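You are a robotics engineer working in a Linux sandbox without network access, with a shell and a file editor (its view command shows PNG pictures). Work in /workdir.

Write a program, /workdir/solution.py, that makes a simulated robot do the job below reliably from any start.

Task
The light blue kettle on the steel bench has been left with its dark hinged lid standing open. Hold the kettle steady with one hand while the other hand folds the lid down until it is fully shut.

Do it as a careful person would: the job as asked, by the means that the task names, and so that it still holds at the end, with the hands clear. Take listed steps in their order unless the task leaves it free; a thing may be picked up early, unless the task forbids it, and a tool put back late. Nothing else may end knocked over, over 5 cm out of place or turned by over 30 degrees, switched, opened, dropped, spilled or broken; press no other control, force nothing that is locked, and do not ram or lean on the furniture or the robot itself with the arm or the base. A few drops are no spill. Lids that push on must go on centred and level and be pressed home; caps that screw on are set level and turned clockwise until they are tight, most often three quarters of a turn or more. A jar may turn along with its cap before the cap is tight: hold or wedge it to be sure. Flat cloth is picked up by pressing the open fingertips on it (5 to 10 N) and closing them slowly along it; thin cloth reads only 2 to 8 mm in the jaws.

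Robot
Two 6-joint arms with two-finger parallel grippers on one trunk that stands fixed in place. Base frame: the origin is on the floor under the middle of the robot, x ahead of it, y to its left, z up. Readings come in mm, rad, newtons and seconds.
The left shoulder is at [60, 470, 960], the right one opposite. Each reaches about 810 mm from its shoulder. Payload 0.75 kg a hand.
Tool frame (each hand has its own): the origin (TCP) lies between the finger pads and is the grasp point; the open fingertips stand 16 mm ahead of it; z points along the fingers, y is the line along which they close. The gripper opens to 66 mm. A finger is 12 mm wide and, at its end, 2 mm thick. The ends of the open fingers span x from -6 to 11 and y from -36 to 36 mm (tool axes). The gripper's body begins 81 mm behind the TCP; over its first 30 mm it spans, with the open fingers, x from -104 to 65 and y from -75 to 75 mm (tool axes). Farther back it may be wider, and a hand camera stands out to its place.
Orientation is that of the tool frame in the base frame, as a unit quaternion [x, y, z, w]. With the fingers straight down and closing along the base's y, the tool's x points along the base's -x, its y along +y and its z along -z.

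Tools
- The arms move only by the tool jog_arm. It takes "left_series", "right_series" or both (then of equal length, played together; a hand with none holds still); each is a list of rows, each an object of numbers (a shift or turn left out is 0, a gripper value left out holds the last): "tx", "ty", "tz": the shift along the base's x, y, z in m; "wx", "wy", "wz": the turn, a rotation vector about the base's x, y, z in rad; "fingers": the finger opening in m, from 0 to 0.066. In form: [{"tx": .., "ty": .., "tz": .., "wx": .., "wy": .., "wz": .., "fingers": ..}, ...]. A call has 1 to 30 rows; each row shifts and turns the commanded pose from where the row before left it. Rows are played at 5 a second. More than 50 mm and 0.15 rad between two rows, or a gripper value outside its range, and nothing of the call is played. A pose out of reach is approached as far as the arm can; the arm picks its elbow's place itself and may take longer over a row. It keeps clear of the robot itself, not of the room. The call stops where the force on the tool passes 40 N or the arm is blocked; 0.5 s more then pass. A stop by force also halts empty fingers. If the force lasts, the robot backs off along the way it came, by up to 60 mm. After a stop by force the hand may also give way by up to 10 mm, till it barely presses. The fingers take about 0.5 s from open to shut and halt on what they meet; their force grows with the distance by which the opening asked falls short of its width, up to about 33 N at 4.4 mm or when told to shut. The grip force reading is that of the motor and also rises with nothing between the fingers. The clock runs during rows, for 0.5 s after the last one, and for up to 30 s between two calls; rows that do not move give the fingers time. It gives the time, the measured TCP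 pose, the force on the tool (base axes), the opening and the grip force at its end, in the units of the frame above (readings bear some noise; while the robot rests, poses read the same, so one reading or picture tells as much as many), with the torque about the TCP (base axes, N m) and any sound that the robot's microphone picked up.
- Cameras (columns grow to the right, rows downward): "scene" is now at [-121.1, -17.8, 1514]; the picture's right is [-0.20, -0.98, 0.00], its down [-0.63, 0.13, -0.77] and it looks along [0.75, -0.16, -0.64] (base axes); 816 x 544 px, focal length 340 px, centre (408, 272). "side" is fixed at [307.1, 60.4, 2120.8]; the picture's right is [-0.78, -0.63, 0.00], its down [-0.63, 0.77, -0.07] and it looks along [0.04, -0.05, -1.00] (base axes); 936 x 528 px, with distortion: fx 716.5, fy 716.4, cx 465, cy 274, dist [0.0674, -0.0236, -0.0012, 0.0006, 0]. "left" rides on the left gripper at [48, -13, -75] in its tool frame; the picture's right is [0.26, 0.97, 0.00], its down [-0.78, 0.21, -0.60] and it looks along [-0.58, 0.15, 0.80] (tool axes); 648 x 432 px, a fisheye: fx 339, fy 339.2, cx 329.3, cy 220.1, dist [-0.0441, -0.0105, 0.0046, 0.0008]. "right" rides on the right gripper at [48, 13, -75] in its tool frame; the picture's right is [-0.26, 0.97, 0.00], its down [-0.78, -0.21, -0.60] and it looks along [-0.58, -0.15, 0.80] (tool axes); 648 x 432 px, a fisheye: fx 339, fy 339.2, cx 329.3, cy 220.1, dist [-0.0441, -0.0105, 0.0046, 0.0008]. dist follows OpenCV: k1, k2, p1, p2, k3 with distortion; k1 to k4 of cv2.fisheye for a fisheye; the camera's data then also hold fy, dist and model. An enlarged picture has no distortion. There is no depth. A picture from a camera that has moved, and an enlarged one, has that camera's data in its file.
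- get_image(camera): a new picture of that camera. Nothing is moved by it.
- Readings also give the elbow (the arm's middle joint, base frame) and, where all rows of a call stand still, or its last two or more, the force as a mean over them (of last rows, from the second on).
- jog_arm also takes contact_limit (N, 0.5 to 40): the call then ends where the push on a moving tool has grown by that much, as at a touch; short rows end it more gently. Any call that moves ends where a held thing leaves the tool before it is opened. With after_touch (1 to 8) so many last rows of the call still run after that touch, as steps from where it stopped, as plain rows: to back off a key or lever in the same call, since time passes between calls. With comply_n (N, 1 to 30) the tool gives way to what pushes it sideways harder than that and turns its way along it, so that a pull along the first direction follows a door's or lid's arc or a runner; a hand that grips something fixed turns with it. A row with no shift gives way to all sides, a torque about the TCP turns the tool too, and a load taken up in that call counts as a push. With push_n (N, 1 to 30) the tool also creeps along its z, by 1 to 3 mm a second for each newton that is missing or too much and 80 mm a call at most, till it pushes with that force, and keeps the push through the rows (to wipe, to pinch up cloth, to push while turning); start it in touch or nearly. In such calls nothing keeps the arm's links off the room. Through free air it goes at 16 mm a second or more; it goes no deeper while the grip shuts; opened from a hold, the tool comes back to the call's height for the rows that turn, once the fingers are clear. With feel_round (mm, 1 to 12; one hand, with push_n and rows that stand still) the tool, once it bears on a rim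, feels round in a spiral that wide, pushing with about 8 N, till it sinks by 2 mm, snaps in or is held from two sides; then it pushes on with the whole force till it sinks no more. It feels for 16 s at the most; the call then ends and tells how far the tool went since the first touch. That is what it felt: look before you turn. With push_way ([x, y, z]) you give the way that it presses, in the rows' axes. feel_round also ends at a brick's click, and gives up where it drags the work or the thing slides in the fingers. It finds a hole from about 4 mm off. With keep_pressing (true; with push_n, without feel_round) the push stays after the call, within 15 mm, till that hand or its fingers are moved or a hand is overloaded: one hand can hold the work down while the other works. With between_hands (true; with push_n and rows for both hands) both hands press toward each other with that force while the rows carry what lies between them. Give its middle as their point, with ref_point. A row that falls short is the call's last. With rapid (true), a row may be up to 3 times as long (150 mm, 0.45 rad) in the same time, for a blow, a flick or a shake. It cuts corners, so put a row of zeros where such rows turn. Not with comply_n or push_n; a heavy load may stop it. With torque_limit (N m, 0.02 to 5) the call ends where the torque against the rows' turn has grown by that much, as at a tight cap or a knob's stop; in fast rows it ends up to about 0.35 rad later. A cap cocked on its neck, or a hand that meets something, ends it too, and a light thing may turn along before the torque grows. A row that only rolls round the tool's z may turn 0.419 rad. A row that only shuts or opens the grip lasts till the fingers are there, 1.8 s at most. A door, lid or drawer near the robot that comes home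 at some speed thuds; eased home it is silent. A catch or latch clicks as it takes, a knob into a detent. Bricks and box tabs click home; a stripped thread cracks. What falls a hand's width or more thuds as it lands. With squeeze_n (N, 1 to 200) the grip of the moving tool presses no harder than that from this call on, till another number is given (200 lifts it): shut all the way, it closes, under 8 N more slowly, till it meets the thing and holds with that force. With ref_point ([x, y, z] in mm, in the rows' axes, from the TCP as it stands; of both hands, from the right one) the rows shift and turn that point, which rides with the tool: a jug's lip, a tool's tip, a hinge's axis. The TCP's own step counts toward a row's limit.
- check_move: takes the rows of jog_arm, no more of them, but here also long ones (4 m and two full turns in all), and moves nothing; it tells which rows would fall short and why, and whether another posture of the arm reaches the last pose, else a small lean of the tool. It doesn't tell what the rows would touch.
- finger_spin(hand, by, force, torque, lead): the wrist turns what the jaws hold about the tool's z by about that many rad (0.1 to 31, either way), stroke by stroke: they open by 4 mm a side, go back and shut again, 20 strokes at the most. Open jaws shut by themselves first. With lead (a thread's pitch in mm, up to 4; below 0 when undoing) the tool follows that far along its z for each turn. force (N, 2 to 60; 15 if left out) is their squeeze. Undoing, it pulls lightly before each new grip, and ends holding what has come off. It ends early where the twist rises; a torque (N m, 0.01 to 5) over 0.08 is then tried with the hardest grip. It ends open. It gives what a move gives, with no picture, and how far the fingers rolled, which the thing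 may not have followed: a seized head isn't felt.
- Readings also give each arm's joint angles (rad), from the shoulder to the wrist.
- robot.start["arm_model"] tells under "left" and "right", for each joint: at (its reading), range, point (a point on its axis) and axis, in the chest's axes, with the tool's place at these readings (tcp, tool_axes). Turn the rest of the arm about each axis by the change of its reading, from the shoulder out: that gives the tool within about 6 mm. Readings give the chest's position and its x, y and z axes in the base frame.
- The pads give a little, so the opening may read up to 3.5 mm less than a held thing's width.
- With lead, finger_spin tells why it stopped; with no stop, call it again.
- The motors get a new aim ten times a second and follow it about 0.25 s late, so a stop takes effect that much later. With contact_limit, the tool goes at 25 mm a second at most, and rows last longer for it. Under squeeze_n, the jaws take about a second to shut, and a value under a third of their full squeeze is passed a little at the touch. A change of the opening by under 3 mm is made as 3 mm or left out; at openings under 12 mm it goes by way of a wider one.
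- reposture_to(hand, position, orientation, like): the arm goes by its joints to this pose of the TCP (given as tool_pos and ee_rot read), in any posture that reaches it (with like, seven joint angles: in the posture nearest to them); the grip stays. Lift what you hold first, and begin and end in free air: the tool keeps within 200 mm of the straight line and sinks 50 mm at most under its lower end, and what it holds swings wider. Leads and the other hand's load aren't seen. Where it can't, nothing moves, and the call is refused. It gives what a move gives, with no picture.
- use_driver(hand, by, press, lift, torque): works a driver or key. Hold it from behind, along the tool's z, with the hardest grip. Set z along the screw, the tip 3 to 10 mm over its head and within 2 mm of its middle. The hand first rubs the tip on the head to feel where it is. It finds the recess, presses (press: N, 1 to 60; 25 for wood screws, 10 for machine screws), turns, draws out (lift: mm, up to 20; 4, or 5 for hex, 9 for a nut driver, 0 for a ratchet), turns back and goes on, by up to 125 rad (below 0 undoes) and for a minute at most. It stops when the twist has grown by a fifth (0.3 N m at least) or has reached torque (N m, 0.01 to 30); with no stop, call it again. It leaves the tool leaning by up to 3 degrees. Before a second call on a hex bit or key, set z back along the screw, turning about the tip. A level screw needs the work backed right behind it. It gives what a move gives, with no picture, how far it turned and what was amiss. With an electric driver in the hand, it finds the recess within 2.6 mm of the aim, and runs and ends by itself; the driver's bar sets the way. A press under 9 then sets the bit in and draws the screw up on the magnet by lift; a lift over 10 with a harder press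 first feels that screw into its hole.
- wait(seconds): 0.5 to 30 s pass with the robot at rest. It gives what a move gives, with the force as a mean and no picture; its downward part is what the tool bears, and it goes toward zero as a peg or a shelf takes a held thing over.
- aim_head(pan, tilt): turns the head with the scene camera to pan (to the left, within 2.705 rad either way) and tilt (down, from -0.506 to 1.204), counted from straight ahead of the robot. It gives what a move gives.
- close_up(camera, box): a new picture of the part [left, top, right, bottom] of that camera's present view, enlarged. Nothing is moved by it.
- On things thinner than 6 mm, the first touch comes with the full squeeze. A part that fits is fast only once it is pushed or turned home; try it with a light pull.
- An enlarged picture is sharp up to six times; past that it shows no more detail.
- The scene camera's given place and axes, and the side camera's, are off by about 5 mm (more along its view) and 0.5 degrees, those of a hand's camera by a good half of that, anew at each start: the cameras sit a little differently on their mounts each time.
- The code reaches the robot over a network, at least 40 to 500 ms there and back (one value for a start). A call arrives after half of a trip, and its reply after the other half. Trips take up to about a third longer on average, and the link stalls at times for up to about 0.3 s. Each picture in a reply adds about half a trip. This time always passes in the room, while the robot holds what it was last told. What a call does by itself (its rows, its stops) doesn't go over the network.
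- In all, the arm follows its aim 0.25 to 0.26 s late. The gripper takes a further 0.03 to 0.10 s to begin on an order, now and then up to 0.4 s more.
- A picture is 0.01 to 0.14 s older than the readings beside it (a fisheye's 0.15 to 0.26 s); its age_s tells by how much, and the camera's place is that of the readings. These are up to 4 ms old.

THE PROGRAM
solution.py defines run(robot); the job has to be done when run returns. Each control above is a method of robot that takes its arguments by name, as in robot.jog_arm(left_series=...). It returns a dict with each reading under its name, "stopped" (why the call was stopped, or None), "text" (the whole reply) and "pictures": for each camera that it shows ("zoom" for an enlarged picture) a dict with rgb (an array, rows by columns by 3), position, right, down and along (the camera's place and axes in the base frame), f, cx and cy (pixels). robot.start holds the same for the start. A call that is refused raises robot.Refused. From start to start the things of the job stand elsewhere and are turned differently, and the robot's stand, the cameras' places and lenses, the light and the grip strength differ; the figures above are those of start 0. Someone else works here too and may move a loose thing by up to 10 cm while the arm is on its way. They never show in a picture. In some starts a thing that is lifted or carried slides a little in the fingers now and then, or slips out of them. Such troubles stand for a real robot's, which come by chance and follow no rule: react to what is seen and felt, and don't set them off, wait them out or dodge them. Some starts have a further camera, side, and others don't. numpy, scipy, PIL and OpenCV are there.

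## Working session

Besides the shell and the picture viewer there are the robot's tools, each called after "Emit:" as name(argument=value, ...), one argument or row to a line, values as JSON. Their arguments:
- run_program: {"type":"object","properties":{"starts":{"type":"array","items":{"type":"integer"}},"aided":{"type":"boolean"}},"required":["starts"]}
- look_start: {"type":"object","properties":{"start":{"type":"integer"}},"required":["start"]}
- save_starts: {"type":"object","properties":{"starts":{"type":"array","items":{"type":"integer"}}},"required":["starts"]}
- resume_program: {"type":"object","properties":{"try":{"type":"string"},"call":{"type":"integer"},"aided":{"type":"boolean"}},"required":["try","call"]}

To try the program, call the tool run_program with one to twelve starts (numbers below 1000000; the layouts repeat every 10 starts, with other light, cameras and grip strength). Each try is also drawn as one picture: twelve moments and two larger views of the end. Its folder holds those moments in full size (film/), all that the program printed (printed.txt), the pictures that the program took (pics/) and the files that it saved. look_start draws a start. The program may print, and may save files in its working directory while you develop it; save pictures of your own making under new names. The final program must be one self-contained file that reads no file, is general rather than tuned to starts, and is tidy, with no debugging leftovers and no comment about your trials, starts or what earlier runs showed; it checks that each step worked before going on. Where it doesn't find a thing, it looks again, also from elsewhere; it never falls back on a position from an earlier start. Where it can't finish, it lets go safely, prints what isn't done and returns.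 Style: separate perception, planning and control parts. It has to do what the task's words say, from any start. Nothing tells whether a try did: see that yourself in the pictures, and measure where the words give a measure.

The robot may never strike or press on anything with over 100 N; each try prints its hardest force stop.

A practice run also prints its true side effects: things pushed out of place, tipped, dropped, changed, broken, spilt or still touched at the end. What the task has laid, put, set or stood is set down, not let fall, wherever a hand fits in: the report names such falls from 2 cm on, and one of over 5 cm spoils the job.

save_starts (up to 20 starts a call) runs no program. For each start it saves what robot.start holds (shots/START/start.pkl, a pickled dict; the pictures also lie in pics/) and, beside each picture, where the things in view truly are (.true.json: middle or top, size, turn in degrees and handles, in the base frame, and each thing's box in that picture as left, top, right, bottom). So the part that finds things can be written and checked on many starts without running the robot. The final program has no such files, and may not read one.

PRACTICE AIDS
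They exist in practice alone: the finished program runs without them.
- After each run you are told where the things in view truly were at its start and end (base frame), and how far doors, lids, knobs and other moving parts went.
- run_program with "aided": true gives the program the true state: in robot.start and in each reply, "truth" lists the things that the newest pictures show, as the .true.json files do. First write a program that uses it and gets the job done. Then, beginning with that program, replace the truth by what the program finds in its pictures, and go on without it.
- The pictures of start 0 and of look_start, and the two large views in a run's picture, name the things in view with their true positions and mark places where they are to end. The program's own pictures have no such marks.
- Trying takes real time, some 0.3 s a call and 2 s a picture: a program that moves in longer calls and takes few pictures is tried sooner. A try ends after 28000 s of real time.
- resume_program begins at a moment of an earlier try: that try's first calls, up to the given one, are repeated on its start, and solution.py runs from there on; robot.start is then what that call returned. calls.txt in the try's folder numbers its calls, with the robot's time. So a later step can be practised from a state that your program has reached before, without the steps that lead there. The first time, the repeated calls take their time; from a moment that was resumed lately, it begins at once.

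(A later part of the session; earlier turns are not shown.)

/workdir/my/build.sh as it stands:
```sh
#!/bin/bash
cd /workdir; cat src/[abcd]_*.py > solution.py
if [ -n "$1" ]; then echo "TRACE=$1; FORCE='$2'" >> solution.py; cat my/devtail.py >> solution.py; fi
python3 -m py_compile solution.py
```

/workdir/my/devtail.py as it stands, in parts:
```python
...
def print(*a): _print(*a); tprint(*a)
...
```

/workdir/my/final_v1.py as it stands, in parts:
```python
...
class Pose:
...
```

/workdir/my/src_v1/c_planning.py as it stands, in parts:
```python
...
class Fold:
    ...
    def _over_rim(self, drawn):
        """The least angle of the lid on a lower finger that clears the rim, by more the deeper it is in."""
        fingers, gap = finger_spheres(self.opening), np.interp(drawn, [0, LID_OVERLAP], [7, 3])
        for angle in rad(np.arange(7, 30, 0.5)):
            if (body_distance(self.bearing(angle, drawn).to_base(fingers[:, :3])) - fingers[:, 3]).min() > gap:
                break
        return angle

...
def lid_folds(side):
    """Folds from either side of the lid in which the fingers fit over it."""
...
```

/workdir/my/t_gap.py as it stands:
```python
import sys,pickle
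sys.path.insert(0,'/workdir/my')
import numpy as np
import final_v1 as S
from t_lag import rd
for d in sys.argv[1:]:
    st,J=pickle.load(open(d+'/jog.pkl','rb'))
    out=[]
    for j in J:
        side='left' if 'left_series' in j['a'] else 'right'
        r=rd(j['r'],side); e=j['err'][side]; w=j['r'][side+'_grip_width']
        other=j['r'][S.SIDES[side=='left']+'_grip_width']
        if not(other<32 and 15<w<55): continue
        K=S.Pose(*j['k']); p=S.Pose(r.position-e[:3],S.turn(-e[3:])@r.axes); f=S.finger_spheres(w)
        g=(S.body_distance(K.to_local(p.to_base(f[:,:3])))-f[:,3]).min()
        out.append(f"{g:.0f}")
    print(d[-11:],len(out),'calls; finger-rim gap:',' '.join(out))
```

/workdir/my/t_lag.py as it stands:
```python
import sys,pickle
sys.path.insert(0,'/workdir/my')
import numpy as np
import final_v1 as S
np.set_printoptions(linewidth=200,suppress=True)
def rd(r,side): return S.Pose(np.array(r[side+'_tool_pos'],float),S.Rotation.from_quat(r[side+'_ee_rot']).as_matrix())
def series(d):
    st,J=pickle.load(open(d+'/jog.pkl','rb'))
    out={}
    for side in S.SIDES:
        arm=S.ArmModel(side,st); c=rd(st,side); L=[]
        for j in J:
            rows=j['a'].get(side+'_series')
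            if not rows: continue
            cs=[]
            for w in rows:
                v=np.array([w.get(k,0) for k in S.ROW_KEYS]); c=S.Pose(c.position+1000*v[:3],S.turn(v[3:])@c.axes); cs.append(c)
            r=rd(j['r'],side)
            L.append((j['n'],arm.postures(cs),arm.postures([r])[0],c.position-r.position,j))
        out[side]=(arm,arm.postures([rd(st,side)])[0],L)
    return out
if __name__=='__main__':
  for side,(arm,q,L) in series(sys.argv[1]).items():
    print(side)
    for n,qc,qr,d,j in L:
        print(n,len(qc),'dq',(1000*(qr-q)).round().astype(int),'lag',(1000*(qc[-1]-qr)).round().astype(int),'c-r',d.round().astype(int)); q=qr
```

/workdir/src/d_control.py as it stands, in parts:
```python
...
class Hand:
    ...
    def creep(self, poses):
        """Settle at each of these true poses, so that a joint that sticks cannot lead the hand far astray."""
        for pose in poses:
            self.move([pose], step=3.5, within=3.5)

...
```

Emit:
run_program(
  starts=[35,22,29,27],
  aided=true,
)

```text
start 35: the program ran to its end; ended at 143 s after 78 calls; force stops 0; side effects: none; picture: runs/020_start35/film.png
truly, at the start (base frame, mm): kettle middle [367.0, -22.0, 998.0], turned -137.0 degrees; kettle lid middle [352.0, -37.0, 1156.0], turned to 82.0 degrees (shut 0.0, open 82.0); soup jug middle [350.0, 469.0, 963.0], turned -150.0 degrees; baking potato middle [381.0, -456.0, 928.0], turned -70.0 degrees; small vegetable board middle [380.0, -450.0, 904.0], turned -90.0 degrees; induction hob back right knob middle [305.0, 675.0, 965.0], turned to 0.0 degrees (shut 0.0, open 170.0); blue soup bowl middle [380.0, 283.0, 931.0], turned -90.0 degrees; microwave power dial middle [590.0, -553.0, 1094.0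], turned to 180.0 degrees (shut 0.0, open 180.0); microwave timer dial middle [590.0, -553.0, 997.0], turned to 0.0 degrees (shut 0.0, open 300.0); microwave door middle [618.0, -324.0, 1041.0], turned to 0.0 degrees (shut 0.0, open 100.0); soup kettle heat dial middle [538.0, 240.0, 952.0], turned to 210.0 degrees (shut 210.0, open 0.0); induction hob front right knob middle [305.0, 815.0, 965.0], turned to 0.0 degrees (shut 0.0, open 170.0)
truly, at the end (base frame, mm): kettle middle [366.0, -19.0, 998.0], turned -137.0 degrees; kettle lid middle [387.0, -1.0, 1099.0], turned to -0.0 degrees (shut 0.0, open 82.0); soup jug middle [350.0, 469.0, 963.0], turned -150.0 degrees; baking potato middle [381.0, -456.0, 928.0], turned -70.0 degrees; small vegetable board middle [380.0, -450.0, 904.0], turned -90.0 degrees; induction hob back right knob middle [305.0, 675.0, 965.0], turned to 0.0 degrees (shut 0.0, open 170.0); microwave power dial middle [590.0, -553.0, 1094.0], turned to 180.0 degrees (shut 0.0, open 180.0); blue soup bowl middle [380.0, 283.0, 931.0], turned -90.0 degrees; microwave timer dial middle [590.0, -553.0, 997.0], turned to 0.0 degrees (shut 0.0, open 300.0); microwave door middle [618.0, -324.0, 1041.0], turned to 0.0 degrees (shut 0.0, open 100.0); induction hob front right knob middle [305.0, 815.0, 965.0], turned to 0.0 degrees (shut 0.0, open 170.0); soup kettle heat dial middle [538.0, 240.0, 952.0], turned to 210.0 degrees (shut 210.0, open 0.0)
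truly, parts that move: kettle lid turns from 0 (shut) to 82 (open) degrees: 82 at the start, -0 to 82 on the way, -0 at the end; induction hob back right knob turns from 0 (shut) to 170 (open) degrees: 0 at the start, 0 to 0 on the way, 0 at the end; microwave power dial turns from 0 (shut) to 180 (open) degrees: 180 at the start, 180 to 180 on the way, 180 at the end; microwave timer dial turns from 0 (shut) to 300 (open) degrees: 0 at the start, 0 to 0 on the way, 0 at the end; microwave door turns from 0 (shut) to 100 (open) degrees: 0 at the start, 0 to 0 on the way, 0 at the end; soup kettle heat dial turns from 210 (shut) to 0 (open) degrees: 210 at the start, 210 to 210 on the way, 210 at the end; induction hob front right knob turns from 0 (shut) to 170 (open) degrees: 0 at the start, 0 to 0 on the way, 0 at the end; kettle switch turns from 0 (shut) to 14 (open) degrees: 0 at the start, 0 to 0 on the way, 0 at the end
  #52 jog_arm ['heard: click'] None
Done: the lid is shut and the hands are clear.

start 22: the program ran to its end; ended at 143 s after 76 calls; force stops 0; side effects: none; picture: runs/020_start22/film.png
truly, at the start (base frame, mm): kettle middle [466.0, -15.0, 998.0], turned -180.0 degrees; kettle lid middle [444.0, -16.0, 1156.0], turned to 82.0 degrees (shut 0.0, open 82.0); soup jug middle [350.0, 569.0, 963.0], turned -150.0 degrees; baking potato middle [381.0, -356.0, 928.0], turned -70.0 degrees; blue soup bowl middle [318.0, 300.0, 931.0], turned -90.0 degrees; small vegetable board middle [380.0, -350.0, 904.0], turned -90.0 degrees; microwave power dial middle [590.0, -453.0, 1094.0], turned to 180.0 degrees (shut 0.0, open 180.0); microwave timer dial middle [590.0, -453.0, 997.0], turned to 0.0 degrees (shut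 0.0, open 300.0); soup kettle heat dial middle [538.0, 340.0, 952.0], turned to 210.0 degrees (shut 210.0, open 0.0); induction hob back right knob middle [305.0, 775.0, 965.0], turned to 0.0 degrees (shut 0.0, open 170.0); microwave door middle [618.0, -224.0, 1041.0], turned to 0.0 degrees (shut 0.0, open 100.0); soup kettle lid middle [713.0, 340.0, 1225.0], turned -90.0 degrees
truly, at the end (base frame, mm): kettle middle [466.0, -15.0, 998.0], turned -180.0 degrees; kettle lid middle [494.0, -15.0, 1099.0], turned to -0.0 degrees (shut 0.0, open 82.0); soup jug middle [350.0, 569.0, 963.0], turned -150.0 degrees; baking potato middle [381.0, -356.0, 928.0], turned -70.0 degrees; microwave power dial middle [590.0, -453.0, 1094.0], turned to 180.0 degrees (shut 0.0, open 180.0); blue soup bowl middle [318.0, 300.0, 931.0], turned -90.0 degrees; small vegetable board middle [380.0, -350.0, 904.0], turned -90.0 degrees; microwave timer dial middle [590.0, -453.0, 997.0], turned to 0.0 degrees (shut 0.0, open 300.0); soup kettle heat dial middle [538.0, 340.0, 952.0], turned to 210.0 degrees (shut 210.0, open 0.0); induction hob back right knob middle [305.0, 775.0, 965.0], turned to 0.0 degrees (shut 0.0, open 170.0); microwave door middle [618.0, -224.0, 1041.0], turned to 0.0 degrees (shut 0.0, open 100.0); soup kettle lid middle [713.0, 340.0, 1225.0], turned -90.0 degrees
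truly, parts that move: kettle lid turns from 0 (shut) to 82 (open) degrees: 82 at the start, -0 to 82 on the way, -0 at the end; microwave power dial turns from 0 (shut) to 180 (open) degrees: 180 at the start, 180 to 180 on the way, 180 at the end; microwave timer dial turns from 0 (shut) to 300 (open) degrees: 0 at the start, 0 to 0 on the way, 0 at the end; soup kettle heat dial turns from 210 (shut) to 0 (open) degrees: 210 at the start, 210 to 210 on the way, 210 at the end; induction hob back right knob turns from 0 (shut) to 170 (open) degrees: 0 at the start, 0 to 0 on the way, 0 at the end; microwave door turns from 0 (shut) to 100 (open) degrees: 0 at the start, 0 to 0 on the way, 0 at the end; kettle switch turns from 0 (shut) to 14 (open) degrees: 0 at the start, 0 to 0 on the way, 0 at the end; microwave turntable turns from 0 (shut) to 90 (open) degrees: 0 at the start, 0 to 0 on the way, 0 at the end
  #51 jog_arm ['heard: click'] None
Done: the lid is shut and the hands are clear.

start 29: the program ran to its end; ended at 117 s after 81 calls; force stops 0; side effects: none; picture: runs/020_start29/film.png
truly, at the start (base frame, mm): kettle middle [375.0, 2.0, 998.0], turned 169.0 degrees; kettle lid middle [354.0, 6.0, 1156.0], turned to 82.0 degrees (shut 0.0, open 82.0); soup jug middle [350.0, 619.0, 963.0], turned -150.0 degrees; blue soup bowl middle [380.0, 317.0, 931.0], turned -90.0 degrees; baking potato middle [381.0, -306.0, 928.0], turned -70.0 degrees; microwave power dial middle [590.0, -403.0, 1094.0], turned to 180.0 degrees (shut 0.0, open 180.0); small vegetable board middle [380.0, -300.0, 904.0], turned -90.0 degrees; soup kettle heat dial middle [538.0, 390.0, 952.0], turned to 210.0 degrees (shut 210.0, open 0.0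); microwave timer dial middle [590.0, -403.0, 997.0], turned to 0.0 degrees (shut 0.0, open 300.0); induction hob back right knob middle [305.0, 825.0, 965.0], turned to 0.0 degrees (shut 0.0, open 170.0); soup kettle lid middle [713.0, 390.0, 1225.0], turned -90.0 degrees; kettle switch middle [371.0, 102.0, 922.0], turned to 0.0 degrees (shut 0.0, open 14.0); soup kettle middle [713.0, 390.0, 1050.0], turned -90.0 degrees; microwave door middle [618.0, -174.0, 1041.0], turned to 0.0 degrees (shut 0.0, open 100.0)
truly, at the end (base frame, mm): kettle middle [375.0, 4.0, 998.0], turned 167.0 degrees; kettle lid middle [402.0, -3.0, 1099.0], turned to -0.0 degrees (shut 0.0, open 82.0); soup jug middle [350.0, 619.0, 963.0], turned -150.0 degrees; blue soup bowl middle [380.0, 317.0, 931.0], turned -90.0 degrees; microwave power dial middle [590.0, -403.0, 1094.0], turned to 180.0 degrees (shut 0.0, open 180.0); baking potato middle [381.0, -306.0, 928.0], turned -70.0 degrees; soup kettle heat dial middle [538.0, 390.0, 952.0], turned to 210.0 degrees (shut 210.0, open 0.0); small vegetable board middle [380.0, -300.0, 904.0], turned -90.0 degrees; microwave timer dial middle [590.0, -403.0, 997.0], turned to 0.0 degrees (shut 0.0, open 300.0); induction hob back right knob middle [305.0, 825.0, 965.0], turned to 0.0 degrees (shut 0.0, open 170.0); soup kettle lid middle [713.0, 390.0, 1225.0], turned -90.0 degrees; soup kettle middle [713.0, 390.0, 1050.0], turned -90.0 degrees
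truly, parts that move: kettle lid turns from 0 (shut) to 82 (open) degrees: 82 at the start, -0 to 82 on the way, -0 at the end; microwave power dial turns from 0 (shut) to 180 (open) degrees: 180 at the start, 180 to 180 on the way, 180 at the end; soup kettle heat dial turns from 210 (shut) to 0 (open) degrees: 210 at the start, 210 to 210 on the way, 210 at the end; microwave timer dial turns from 0 (shut) to 300 (open) degrees: 0 at the start, 0 to 0 on the way, 0 at the end; induction hob back right knob turns from 0 (shut) to 170 (open) degrees: 0 at the start, 0 to 0 on the way, 0 at the end; kettle switch turns from 0 (shut) to 14 (open) degrees: 0 at the start, 0 to 0 on the way, 0 at the end; microwave door turns from 0 (shut) to 100 (open) degrees: 0 at the start, 0 to 0 on the way, 0 at the end; microwave turntable turns from 0 (shut) to 90 (open) degrees: 0 at the start, 0 to 0 on the way, 0 at the end
  #55 jog_arm ['heard: click'] None
  #58 jog_arm ['heard: click'] None
Done: the lid is shut and the hands are clear.

start 27: the program ran to its end; ended at 116 s after 70 calls; force stops 0; side effects: none; picture: runs/020_start27/film.png
truly, at the start (base frame, mm): kettle middle [506.0, -54.0, 998.0], turned 34.0 degrees; kettle lid middle [524.0, -42.0, 1156.0], turned to 82.0 degrees (shut 0.0, open 82.0); soup jug middle [400.0, 569.0, 963.0], turned -150.0 degrees; baking potato middle [431.0, -356.0, 928.0], turned -70.0 degrees; small vegetable board middle [430.0, -350.0, 904.0], turned -90.0 degrees; microwave power dial middle [640.0, -453.0, 1094.0], turned to 180.0 degrees (shut 0.0, open 180.0); induction hob back right knob middle [355.0, 775.0, 965.0], turned to 0.0 degrees (shut 0.0, open 170.0); soup kettle heat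 dial middle [588.0, 340.0, 952.0], turned to 210.0 degrees (shut 210.0, open 0.0); microwave timer dial middle [640.0, -453.0, 997.0], turned to 0.0 degrees (shut 0.0, open 300.0); blue soup bowl middle [430.0, 174.0, 931.0], turned -90.0 degrees
truly, at the end (base frame, mm): kettle middle [506.0, -55.0, 998.0], turned 34.0 degrees; kettle lid middle [482.0, -70.0, 1099.0], turned to -0.0 degrees (shut 0.0, open 82.0); soup jug middle [400.0, 569.0, 963.0], turned -150.0 degrees; baking potato middle [431.0, -356.0, 928.0], turned -70.0 degrees; small vegetable board middle [430.0, -350.0, 904.0], turned -90.0 degrees; microwave power dial middle [640.0, -453.0, 1094.0], turned to 180.0 degrees (shut 0.0, open 180.0); induction hob back right knob middle [355.0, 775.0, 965.0], turned to 0.0 degrees (shut 0.0, open 170.0); soup kettle heat dial middle [588.0, 340.0, 952.0], turned to 210.0 degrees (shut 210.0, open 0.0); microwave timer dial middle [640.0, -453.0, 997.0], turned to 0.0 degrees (shut 0.0, open 300.0); blue soup bowl middle [430.0, 174.0, 931.0], turned -90.0 degrees
truly, parts that move: kettle lid turns from 0 (shut) to 82 (open) degrees: 82 at the start, -0 to 82 on the way, -0 at the end; microwave power dial turns from 0 (shut) to 180 (open) degrees: 180 at the start, 180 to 180 on the way, 180 at the end; induction hob back right knob turns from 0 (shut) to 170 (open) degrees: 0 at the start, 0 to 0 on the way, 0 at the end; soup kettle heat dial turns from 210 (shut) to 0 (open) degrees: 210 at the start, 210 to 210 on the way, 210 at the end; microwave timer dial turns from 0 (shut) to 300 (open) degrees: 0 at the start, 0 to 0 on the way, 0 at the end; kettle switch turns from 0 (shut) to 14 (open) degrees: 0 at the start, 0 to 0 on the way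, 0 at the end; microwave door turns from 0 (shut) to 100 (open) degrees: 0 at the start, 0 to 0 on the way, 0 at the end; microwave turntable turns from 0 (shut) to 90 (open) degrees: 0 at the start, 0 to 0 on the way, 0 at the end
  #48 jog_arm ['heard: click'] None
Done: the lid is shut and the hands are clear.
```

```bash
cd /workdir; my/build.sh; python3 my/t_gap.py runs/020_start*; grep rows runs/020_start35/trace.txt | sed -n '17,50p' | cut -c1-120
```

```text
020_start22 19 calls; finger-rim gap: 61 25 19 16 12 7 6 5 5 6 6 6 -1 2 2 6 19 65 53
020_start27 14 calls; finger-rim gap: 50 26 19 13 6 7 6 4 7 17 31 64 57 54
020_start29 20 calls; finger-rim gap: 69 43 23 16 17 14 8 6 4 2 -0 1 1 4 13 14 29 67 61 57
020_start35 21 calls; finger-rim gap: 59 26 22 15 11 8 6 5 5 5 5 5 5 5 6 6 5 21 23 62 55
  #34 t62.5 l rows1 p[ 278   26 1169] w65.9 F[-3 10 -6] lid 81.8 k[367.0, -20.0, 998.0],-137.0
  #36 t65.2 l rows4 p[ 305   -9 1172] w65.9 F[-7 12 -3] lid 81.8 k[367.0, -20.0, 998.0],-137.0
  #38 t67.7 l rows2 p[ 311   -6 1170] w65.9 F[-3 12 -2] lid 81.8 k[367.0, -20.0, 998.0],-138.0
  #39 t71.3 l rows5 p[ 311   -6 1171] w25.9 F[-2  7  0] lid 81.9 k[367.0, -20.0, 998.0],-138.0
  #40 t74.5 l rows12 p[ 345   28 1144] w25.9 F[2 0 6] lid 30.2 k[367.0, -20.0, 998.0],-138.0
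  #41 t75.6 l rows1 p[ 346   26 1140] w26.2 F[-2 -1  6] lid 27.7 k[367.0, -20.0, 998.0],-138.0
  #42 t77.0 l rows3 p[ 347   27 1132] w25.9 F[2 0 5] lid 22.0 k[367.0, -20.0, 998.0],-138.0
  #43 t78.2 l rows2 p[ 348   30 1128] w25.9 F[ 3 -1  8] lid 17.4 k[367.0, -20.0, 998.0],-138.0
  #44 t79.2 l rows1 p[ 349   31 1125] w25.9 F[2 2 5] lid 14.6 k[367.0, -20.0, 998.0],-138.0
  #45 t80.2 l rows1 p[ 348   31 1122] w25.6 F[ 4 -3  4] lid 12.9 k[367.0, -20.0, 998.0],-138.0
  #46 t81.6 l rows3 p[ 346   35 1120] w25.0 F[ 10 -14   6] lid 10.8 k[367.0, -20.0, 998.0],-137.0
  #47 t83.1 l rows3 p[ 340   40 1117] w25.0 F[ 11 -13   7] lid 7.2 k[367.0, -20.0, 998.0],-137.0
  #48 t84.5 l rows3 p[ 330   41 1114] w25.0 F[ 12 -17   7] lid 0.9 k[366.0, -20.0, 998.0],-137.0
  #49 t85.5 l rows1 p[ 329   41 1114] w24.6 F[  8 -18   9] lid 0.8 k[366.0, -20.0, 998.0],-137.0
  #50 t86.5 l rows1 p[ 329   42 1114] w24.3 F[ 7 -8  5] lid 1.0 k[366.0, -19.0, 999.0],-137.0
  #51 t87.5 l rows1 p[ 329   42 1114] w24.3 F[ 0 -6  3] lid 0.9 k[366.0, -19.0, 998.0],-137.0
  #52 t88.9 l rows3 p[ 330   51 1100] w25.9 F[  4 -10   2] lid -0.0 k[366.0, -19.0, 998.0],-137.0
  #53 t90.3 l rows3 p[ 326   49 1105] w25.9 F[ 2  3 -2] lid -0.0 k[366.0, -19.0, 998.0],-137.0
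  #54 t91.5 l rows2 p[ 324   47 1107] w25.9 F[-1 -1 -4] lid -0.0 k[366.0, -19.0, 998.0],-137.0
  #55 t92.8 l rows2 p[ 324   46 1107] w25.9 F[ -2  -1 -10] lid -0.0 k[366.0, -19.0, 998.0],-137.0
  #56 t94.6 l rows5 p[ 313   52 1118] w25.9 F[  7 -15   0] lid -0.0 k[366.0, -19.0, 998.0],-137.0
  #57 t95.8 l rows2 p[ 312   54 1116] w25.9 F[  5 -15  -1] lid -0.0 k[366.0, -19.0, 998.0],-137.0
  #58 t97.6 l rows5 p[ 310   58 1165] w25.9 F[-5 13 -6] lid -0.0 k[366.0, -19.0, 998.0],-137.0
  #59 t98.6 l rows1 p[ 312   55 1159] w25.9 F[-5 14 -8] lid -0.0 k[366.0, -19.0, 998.0],-137.0
  #61 t101.4 l rows2 p[ 312   55 1159] w0.0 F[-3 10 -6] lid -0.0 k[366.0, -19.0, 998.0],-137.0
  #62 t103.2 l rows5 p[ 353   32 1128] w0.0 F[-8 14 -6] lid -0.0 k[366.0, -19.0, 998.0],-137.0
  #63 t105.0 l rows5 p[ 356   29 1120] w0.0 F[ 1 -6 12] lid -0.0 k[366.0, -19.0, 998.0],-137.0
  #64 t107.1 l rows6 p[ 318   47 1136] w0.0 F[  7 -16   4] lid -0.0 k[366.0, -19.0, 998.0],-137.0
  #65 t108.3 l rows2 p[ 313   52 1148] w0.0 F[ 4 -8 -2] lid -0.0 k[366.0, -19.0, 998.0],-137.0
  #66 t109.4 l rows1 p[ 313   54 1152] w0.0 F[ 1 -1 -9] lid -0.0 k[366.0, -19.0, 998.0],-137.0
  #67 t111.2 l rows5 p[ 280   68 1184] w0.0 F[ 4 -8 -2] lid -0.0 k[366.0, -19.0, 998.0],-137.0
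  #68 t118.2 l rows30 p[ 308  432 1167] w0.0 F[ -9   2 -12] lid -0.0 k[366.0, -19.0, 998.0],-137.0
  #69 t120.0 l rows5 p[ 295  477 1175] w0.0 F[ -9   0 -14] lid -0.0 k[366.0, -19.0, 998.0],-137.0
  #70 t122.0 r rows5 p[ 298  -84 1021] w58.2 F[2 0 2] lid -0.0 k[366.0, -19.0, 998.0],-137.0
```

```bash
cd /workdir; export OMP_NUM_THREADS=1; cat > my/t_rows.py <<'EOF'
import sys,pickle
sys.path.insert(0,'/workdir/my')
import numpy as np
import final_v1 as S
from t_lag import rd,series
d=sys.argv[1]; a,b=int(sys.argv[2]),int(sys.argv[3])
for side,(arm,q,L) in series(d).items():
    pr=None
    for n,qc,qr,dd,j in L:
        r=rd(j['r'],side)
        if a<=n<=b:
            rows=j['a'][side+'_series']; v=sum(np.array([w.get(k,0) for k in S.ROW_KEYS]) for w in rows)
            K=S.Pose(*j['k']); e=j['err'][side]
            print(n,'aim',(pr.position+1000*v[:3]).round(1),'got',r.position,'rot',(1000*v[3:]).round(),'lag',(1000*(qc[-1]-qr)).round().astype(int),'c-r',dd.round().astype(int),'w',j['r'][side+'_grip_width'],j['r'][side+'_grasp_force'],'lid',j['T']['kettle lid']['now'])
        pr=r
EOF
python3 my/t_rows.py runs/020_start35 39 58; echo; python3 my/t_rows.py runs/020_start29 43 61;  echo; python3 my/t_rows.py runs/020_start22 39 57; cp solution.py my/final_v2.py; cat > solution.py <<'EOF'
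def run(robot):
    robot.close_up(camera='scene',box=[350,230,470,310])
    robot.get_image(camera='left'); robot.get_image(camera='right')
EOF
```

```text
39 aim [ 310.6   -5.8 1169.7] got [ 311.1   -5.8 1170.8] rot [0 0 0] lag [  2  -2   4  49  19 -47] c-r [1 1 5] w 25.9 0.1 lid 81.9
40 aim [ 345.    26.3 1137.3] got [ 344.7   27.5 1144. ] rot [-532.  579.  229.] lag [ -3   8   2  15  22 -21] c-r [ 1  0 -2] w 25.9 0.3 lid 30.2
41 aim [ 344.9   26.6 1138.9] got [ 345.9   26.5 1140.1] rot [ 4.  7. -9.] lag [ -4   8   9  29  24 -28] c-r [ 0  0 -3] w 26.2 0.4 lid 27.7
42 aim [ 346.7   27.8 1133.2] got [ 347.2   27.1 1132.5] rot [-46.  34.  17.] lag [ -8   8  10  23  35 -31] c-r [ 0  1 -2] w 25.9 0.1 lid 22.0
43 aim [ 348.2   29.1 1128.9] got [ 348.2   30.5 1127.6] rot [-60.  42.  28.] lag [ -7   9   3  18  27 -23] c-r [ 0  0 -1] w 25.9 0.1 lid 17.4
44 aim [ 349.5   30.1 1124.6] got [ 348.8   30.9 1124.6] rot [-52.  39.  16.] lag [ -5  11  -2  14  22 -22] c-r [ 0 -1 -1] w 25.9 0.3 lid 14.6
45 aim [ 346.6   32.6 1123.2] got [ 347.9   31.  1122. ] rot [-23.  19.   6.] lag [ -8   5   3  11  28 -26] c-r [-1  1  0] w 25.6 0.0 lid 12.9
46 aim [ 342.3   36.3 1119.7] got [ 345.5   35.2 1120.4] rot [-57.  37.  24.] lag [-13  -4  11  -1  23 -22] c-r [-4  2  0] w 25.0 0.1 lid 10.8
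47 aim [ 337.7   39.7 1116.6] got [ 340.5   40.2 1117.4] rot [-43.  38.  12.] lag [-17  -8  15  -4  16 -20] c-r [-7  1 -1] w 25.0 0.0 lid 7.2
48 aim [ 332.9   42.8 1113.6] got [ 329.7   40.9 1114.5] rot [-41.  32.   8.] lag [-10  -6  17   1  19 -27] c-r [-4  3 -2] w 25.0 0.0 lid 0.9
49 aim [ 332.1   42.3 1113.9] got [ 329.4   41.4 1114.3] rot [-1. -1.  8.] lag [ -7  -2   9 -16  23  -3] c-r [-1  4 -2] w 24.6 0.0 lid 0.8
50 aim [ 332.1   42.4 1113.8] got [ 328.6   42.  1114.4] rot [12. -1. 11.] lag [  1   1   3 -23  15  -1] c-r [ 3  4 -3] w 24.3 0.0 lid 1.0
51 aim [ 331.9   42.6 1113.8] got [ 329.4   42.2 1114.4] rot [-2.  9.  5.] lag [  7   5   0 -24  15   3] c-r [ 5  5 -4] w 24.3 0.0 lid 0.9
52 aim [ 324.4   47.6 1112.2] got [ 329.9   50.6 1100.5] rot [-25.  17.  16.] lag [-8 -5 -7 -2 30 -9] c-r [0 2 8] w 25.9 0.0 lid -0.0
53 aim [ 325.8   48.3 1109.2] got [ 325.7   49.1 1105.3] rot [-23. -26. -10.] lag [ -4 -10  -9  12  19 -13] c-r [ 0  1 12] w 25.9 0.1 lid -0.0
54 aim [ 324.7   48.  1110.4] got [ 324.5   46.8 1106.8] rot [ -6.  -6. -10.] lag [ -3 -18 -13   2  16  -4] c-r [ 0  2 16] w 25.9 0.0 lid -0.0
55 aim [ 324.4   47.4 1110.8] got [ 324.4   46.3 1106.6] rot [-4.  2.  2.] lag [ -4 -24 -17  -5  18  -2] c-r [ 0  3 20] w 25.9 0.1 lid -0.0
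56 aim [ 311.3   54.7 1113.5] got [ 313.2   51.5 1118.4] rot [-11.   1.   4.] lag [ -7 -29   2   0  23  -4] c-r [-2  6 15] w 25.9 0.0 lid -0.0
57 aim [ 311.7   53.9 1114.7] got [ 311.9   54.3 1116.4] rot [12. -1. -1.] lag [ -7 -27   6   7  23  -7] c-r [-2  6 13] w 25.9 0.1 lid -0.0
58 aim [ 312.9   52.8 1156.3] got [ 309.7   58.4 1165.3] rot [145. 462.  56.] lag [ -3   2 -12  11  13 -14] c-r [1 0 4] w 25.9 0.2 lid -0.0

43 aim [ 356.8  -31.  1178.7] got [ 357.5  -31.6 1175.9] rot [  3. -13.   2.] lag [  0 -34 -14  -6   9   3] c-r [-6 -5 22] w 66.0 0.2 lid 81.8
44 aim [ 357.5  -31.6 1175.9] got [ 356.4  -32.  1178.4] rot [0 0 0] lag [ -1 -30 -13  -7   7   8] c-r [-5 -5 20] w 24.1 0.0 lid 79.5
45 aim [ 408.6  -43.7 1138.7] got [ 403.2  -47.7 1158.7] rot [ 386.  734. -216.] lag [-8  7 -8 -3 21 10] c-r [ 1 -1  0] w 24.1 0.6 lid 39.5
46 aim [ 407.2  -44.7 1143.7] got [ 406.5  -46.3 1139.1] rot [-5. 37. 34.] lag [ -6  10 -25 -11  24  13] c-r [1 1 4] w 24.1 0.6 lid 27.8
47 aim [ 411.2  -44.3 1133.8] got [ 410.7  -44.2 1132.1] rot [22. 53. -5.] lag [ -5   6 -22  -2  16   9] c-r [2 0 6] w 24.1 0.2 lid 22.9
48 aim [ 413.5  -44.8 1128.6] got [ 413.6  -43.6 1133.9] rot [ 21.  66. -17.] lag [-6  7 -8  3 14 -1] c-r [ 2 -1  1] w 24.1 0.1 lid 23.4
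49 aim [ 413.5  -44.5 1129.9] got [ 415.   -43.8 1130.6] rot [-5.  5. -2.] lag [-6  2 -4 -8 14  7] c-r [ 0 -2  0] w 24.1 0.1 lid 20.9
50 aim [ 415.5  -45.2 1123.4] got [ 415.6  -45.8 1123.8] rot [ 7. 67. -7.] lag [-7  7 -8 -6 21  4] c-r [ 0 -1  0] w 24.1 0.4 lid 16.9
51 aim [ 416.2  -49.4 1121. ] got [ 415.5  -49.3 1120.4] rot [ 9. 33.  2.] lag [ -8   9 -10  -1  24   4] c-r [ 1 -1  0] w 24.1 0.2 lid 14.8
52 aim [ 416.8  -55.5 1118.1] got [ 417.2  -55.3 1116.6] rot [13. 47. -5.] lag [-8  6 -9  1 24  4] c-r [ 1 -1  2] w 24.1 0.3 lid 12.0
53 aim [ 417.4  -61.7 1114.5] got [ 418.7  -60.6 1111.9] rot [10. 50. -7.] lag [-8 -2 -5 -1 23  6] c-r [-1 -2  4] w 24.1 0.5 lid 8.8
54 aim [ 417.8  -67.8 1111.4] got [ 419.6  -66.9 1104.8] rot [ 6. 40. -5.] lag [ -9 -14  -5   1  26  -1] c-r [-3 -3 11] w 24.1 0.6 lid 0.7
55 aim [ 418.2  -67.6 1109.8] got [ 418.5  -67.9 1104.5] rot [  8. -15.   3.] lag [ -7 -21  -8   5  21 -11] c-r [-3 -3 16] w 24.1 0.8 lid 0.4
56 aim [ 417.9  -67.8 1109.7] got [ 419.   -67.9 1105.5] rot [  6. -18.  -3.] lag [ -4 -30 -10   1  15  -1] c-r [-4 -3 21] w 24.1 0.0 lid 1.2
57 aim [ 418.1  -67.8 1109.9] got [ 419.6  -68.6 1108.4] rot [ 1. -2. -3.] lag [ -2 -31 -13  -2  18   1] c-r [-5 -2 22] w 24.1 0.5 lid 2.7
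58 aim [ 417.2  -77.8 1112.3] got [ 416.7  -74.9 1115.8] rot [ 1. -2.  6.] lag [ -8 -33  -5  -7  20   0] c-r [-5 -5 19] w 24.0 0.1 lid -0.0
59 aim [ 417.1  -77.  1113.2] got [ 417.4  -77.8 1113.2] rot [-8.  2. -3.] lag [ -6 -33  -6 -11  15   5] c-r [-5 -4 19] w 24.0 0.0 lid -0.0
60 aim [ 416.4  -92.7 1113.7] got [ 416.3  -92.6 1115.1] rot [-4.  1. -1.] lag [ -7 -31  -5  -6  19  -2] c-r [-5 -4 17] w 24.0 0.0 lid -0.0
61 aim [ 417.5  -90.7 1155.6] got [ 412.9  -95.6 1166.2] rot [-453.  144.  -73.] lag [ -4   3 -18  14  15 -14] c-r [-1  1  7] w 24.0 0.1 lid -0.0

39 aim [ 438.2   25.7 1170.8] got [ 438.7   24.7 1170.1] rot [ -3. 116.  30.] lag [  1  -3 -15  14  -3 -12] c-r [0 0 6] w 66.0 0.0 lid 81.8
40 aim [ 438.7   24.7 1170.1] got [ 439.4   24.4 1170.8] rot [0 0 0] lag [  1  -5 -10  10  -1  -8] c-r [0 0 5] w 29.0 0.0 lid 81.8
41 aim [ 485.6   25.2 1137.9] got [ 485.2   25.9 1143. ] rot [-106.  759.  220.] lag [  3   4  -8  12  11 -17] c-r [0 0 0] w 29.2 0.3 lid 30.0
42 aim [ 485.5   25.4 1139.2] got [ 485.9   24.6 1136.8] rot [-2. 16. -9.] lag [  6   4 -12  14  22 -11] c-r [0 0 3] w 29.2 0.1 lid 25.8
43 aim [ 488.1   25.2 1133.5] got [ 487.1   24.6 1134.5] rot [-21.  56.  13.] lag [  6   3  -8  11  13 -14] c-r [1 1 2] w 29.2 0.6 lid 23.5
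44 aim [ 490.3   25.1 1128.9] got [ 490.5   25.8 1129.9] rot [-19.  74.  30.] lag [  4   3  -9  17   9 -23] c-r [1 0 1] w 29.2 0.2 lid 18.3
45 aim [ 492.2   25.1 1124.3] got [ 493.1   25.6 1123.6] rot [-18.  71.  22.] lag [ 3  2 -5  2 12 -8] c-r [0 0 1] w 29.2 0.2 lid 12.7
46 aim [ 491.4   28.8 1122.2] got [ 494.1   26.7 1122.5] rot [-17.  28.  10.] lag [ 4 -9 10  9 13 -1] c-r [-3  2  1] w 27.6 0.1 lid 11.7
47 aim [ 490.    34.2 1119.2] got [ 491.1   36.6 1118.2] rot [-8. 41. 14.] lag [ 0 -5  3 13 16 -8] c-r [-4  0  2] w 27.8 0.0 lid 6.8
48 aim [ 488.3   39.6 1116.1] got [ 490.1   40.2 1116.9] rot [-21.  48.  10.] lag [ -2  -8   5  24  15 -12] c-r [-6 -1  1] w 27.6 0.1 lid 2.9
49 aim [ 486.2   44.9 1113. ] got [ 482.6   43.2 1116.5] rot [-11.  45.  12.] lag [ 3 -1  6 15 14 -1] c-r [-2  1 -2] w 27.5 0.2 lid 0.8
50 aim [ 485.3   44.5 1113.9] got [ 482.5   43.2 1116.5] rot [2. 1. 8.] lag [ 7  4  4 18 11  2] c-r [ 0  2 -5] w 27.4 0.0 lid 0.7
51 aim [ 485.3   44.5 1113.9] got [ 482.9   43.7 1116.4] rot [ 6. -1.  5.] lag [10  9  2 22  8  2] c-r [ 3  3 -8] w 27.1 0.1 lid 0.6
52 aim [ 485.4   44.6 1113.8] got [ 485.8   46.8 1106.9] rot [6. 0. 4.] lag [  7   8 -11  15  11 -10] c-r [ 2  1 -1] w 29.0 0.1 lid -0.0
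53 aim [ 482.1   53.8 1110.2] got [ 486.6   52.3 1095.5] rot [-38.  48.  14.] lag [  6 -17  -6   4  20  -8] c-r [-2  2 14] w 29.0 0.0 lid -0.0
54 aim [ 483.2   53.4 1106.5] got [ 486.3   52.9 1098.6] rot [-24. -13.  -4.] lag [  5 -30  -5   3  25   0] c-r [-5  3 22] w 29.0 0.0 lid -0.0
55 aim [ 483.2   53.6 1107.3] got [ 483.5   53.8 1107.4] rot [ -7. -19.  -6.] lag [  5 -30  -7  11  23  -4] c-r [-5  2 22] w 29.0 0.1 lid -0.0
56 aim [ 475.5   67.2 1111.5] got [ 475.    65.3 1114. ] rot [ 4. -2. -1.] lag [ 10 -30  -3  16  26  -6] c-r [-5  4 20] w 29.0 0.0 lid -0.0
57 aim [ 475.7   64.9 1153.4] got [ 470.6   70.3 1168.6] rot [388. 289.  89.] lag [  4   6 -19 -17  17  18] c-r [ 0 -1  4] w 29.0 0.0 lid -0.0
```

Emit:
resume_program(
  try="020_start35",
  call=49,
  aided=true,
)

```text
start 35: the program ran to its end; ended at 87 s after 3 calls; force stops 0; side effects: kettle is still touched; kettle lid is still touched; picture: runs/021_start35/film.png
truly, at the start (base frame, mm): kettle middle [367.0, -22.0, 998.0], turned -137.0 degrees; kettle lid middle [352.0, -37.0, 1156.0], turned to 82.0 degrees (shut 0.0, open 82.0); soup jug middle [350.0, 469.0, 963.0], turned -150.0 degrees; baking potato middle [381.0, -456.0, 928.0], turned -70.0 degrees; small vegetable board middle [380.0, -450.0, 904.0], turned -90.0 degrees; induction hob back right knob middle [305.0, 675.0, 965.0], turned to 0.0 degrees (shut 0.0, open 170.0); blue soup bowl middle [380.0, 283.0, 931.0], turned -90.0 degrees; microwave power dial middle [590.0, -553.0, 1094.0], turned to 180.0 degrees (shut 0.0, open 180.0); microwave timer dial middle [590.0, -553.0, 997.0], turned to 0.0 degrees (shut 0.0, open 300.0); microwave door middle [618.0, -324.0, 1041.0], turned to 0.0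 degrees (shut 0.0, open 100.0); soup kettle heat dial middle [538.0, 240.0, 952.0], turned to 210.0 degrees (shut 210.0, open 0.0); induction hob front right knob middle [305.0, 815.0, 965.0], turned to 0.0 degrees (shut 0.0, open 170.0)
truly, at the end (base frame, mm): kettle middle [366.0, -19.0, 998.0], turned -137.0 degrees; kettle lid middle [386.0, 0.0, 1100.0], turned to 0.9 degrees (shut 0.0, open 82.0); kettle switch middle [283.0, 35.0, 922.0], turned to 0.0 degrees (shut 0.0, open 14.0); blue soup bowl middle [380.0, 283.0, 931.0], turned -90.0 degrees; soup kettle heat dial middle [538.0, 240.0, 952.0], turned to 210.0 degrees (shut 210.0, open 0.0); baking potato middle [381.0, -456.0, 928.0], turned -70.0 degrees; small vegetable board middle [380.0, -450.0, 904.0], turned -90.0 degrees; microwave door middle [618.0, -324.0, 1041.0], turned to 0.0 degrees (shut 0.0, open 100.0); soup kettle lid middle [713.0, 240.0, 1225.0], turned -90.0 degrees; soup kettle middle [713.0, 240.0, 1050.0], turned -90.0 degrees
truly, parts that move: kettle lid turns from 0 (shut) to 82 (open) degrees: 82 at the start, 0.8 to 82 on the way, 0.9 at the end; induction hob back right knob turns from 0 (shut) to 170 (open) degrees: 0 at the start, 0 to 0 on the way, 0 at the end; microwave power dial turns from 0 (shut) to 180 (open) degrees: 180 at the start, 180 to 180 on the way, 180 at the end; microwave timer dial turns from 0 (shut) to 300 (open) degrees: 0 at the start, 0 to 0 on the way, 0 at the end; microwave door turns from 0 (shut) to 100 (open) degrees: 0 at the start, 0 to 0 on the way, 0 at the end; soup kettle heat dial turns from 210 (shut) to 0 (open) degrees: 210 at the start, 210 to 210 on the way, 210 at the end; induction hob front right knob turns from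 0 (shut) to 170 (open) degrees: 0 at the start, 0 to 0 on the way, 0 at the end; kettle switch turns from 0 (shut) to 14 (open) degrees: 0 at the start, 0 to 0 on the way, 0 at the end
```

```bash
cd /workdir; my/build.sh; ls runs/021_start35/pics; python3 - <<'EOF'
from PIL import Image
import glob
fs=sorted(glob.glob('/workdir/runs/021_start35/pics/*.png'))[-3:]
W=Image.new('RGB',(1640,1090))
for i,x in enumerate(fs): W.paste(Image.open(x).resize((816,544)),(i%2*820,i//2*545))
W.save('/workdir/my/m35b.png')
EOF
```

```text
063_zoom.json
063_zoom.png
064_left.json
064_left.png
065_right.json
065_right.png
```

View /workdir/my/m35b.png

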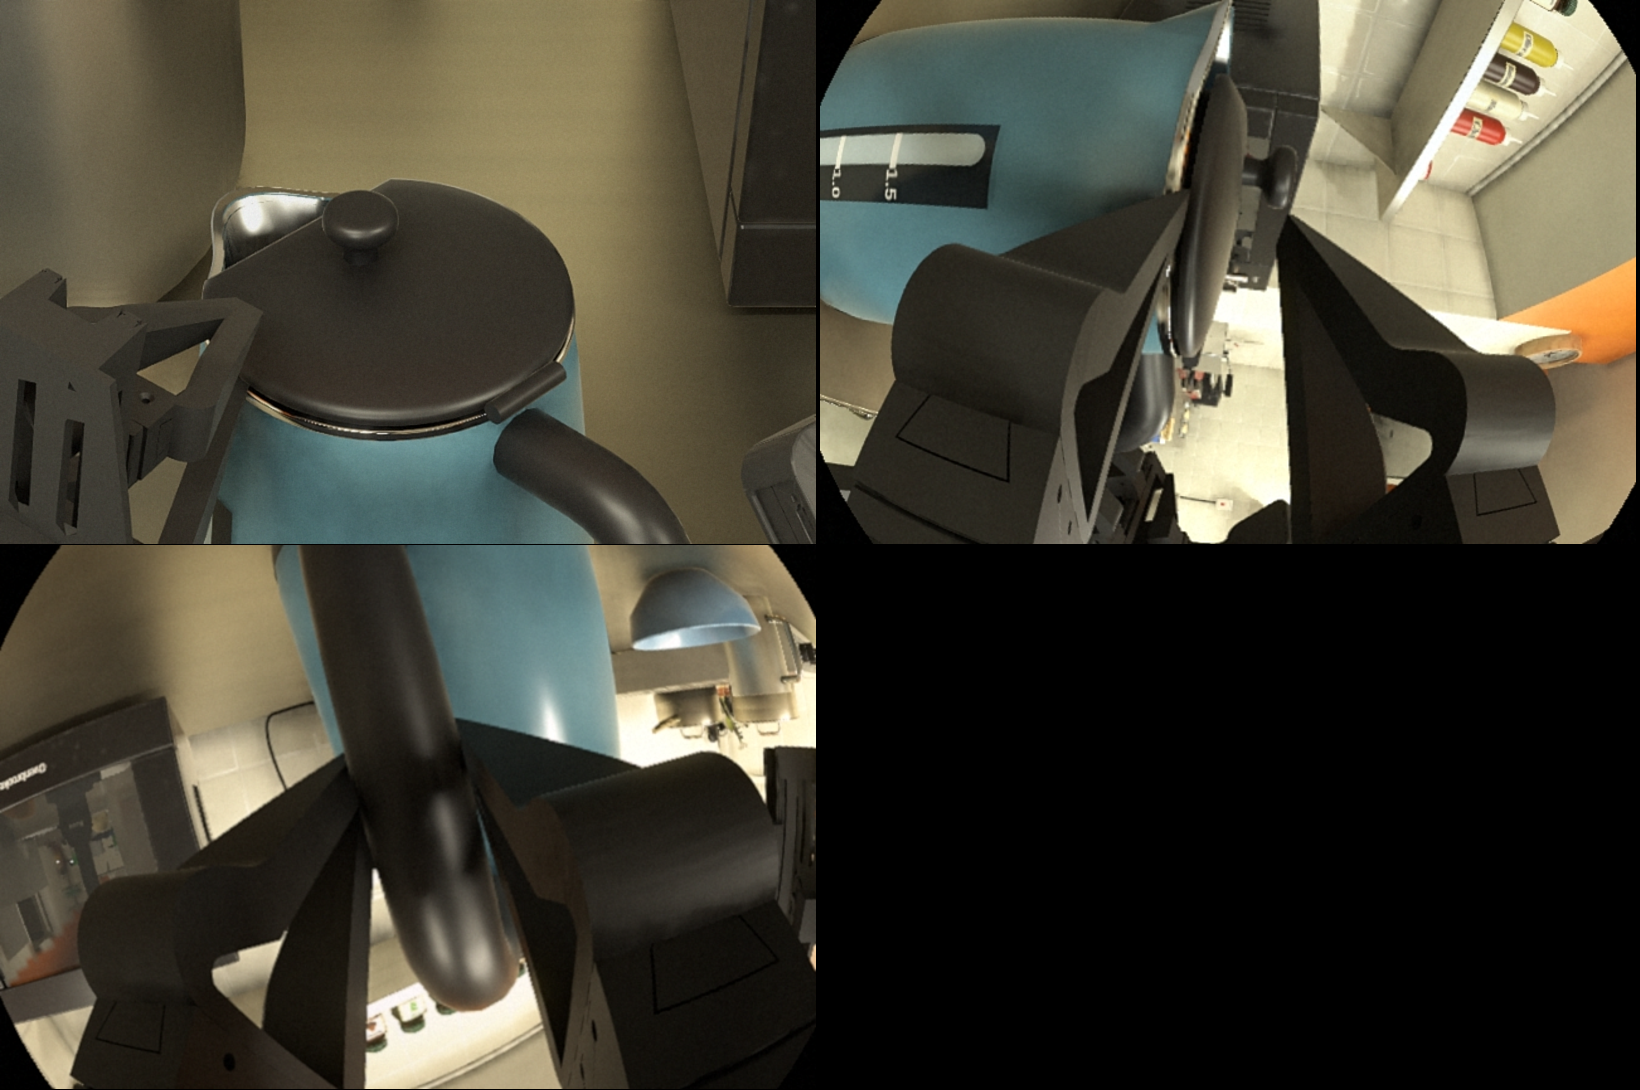

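```bash
cd /workdir; grep -l thud runs/*/printed.txt runs/*/trace.txt 2>/dev/null | head; grep -h thud runs/*/printed.txt 2>/dev/null | cut -c1-200 | head -5; sed -i 's/np.interp(drawn, \[0, LID_OVERLAP\], \[7, 3\])/np.interp(drawn, [0, LID_OVERLAP], [11, 8])/' src/c_planning.py; sed -i 's/self.move(\[pose\], step=3.5, within=3.5)/self.move([pose], step=3.5)/' src/d_control.py; my/build.sh; export OMP_NUM_THREADS=1; python3 - <<'EOF'
import numpy as np, solution as S
F=list(S.lid_folds('left'))
A=np.degrees([[f._over_rim(d) for d in (0,4,10,16,22,32,47)] for f in F[::7]])
print(len(F)); print(A.min(0),np.median(A,0),A.max(0),sep='\n')
EOF
my/build.sh 1
```

```text
952
[16.  14.5 12.5 10.5  8.   7.   7. ]
[20.  18.  15.5 13.  10.   7.   7. ]
[28.  26.  23.5 20.  17.5 13.5  7. ]
```

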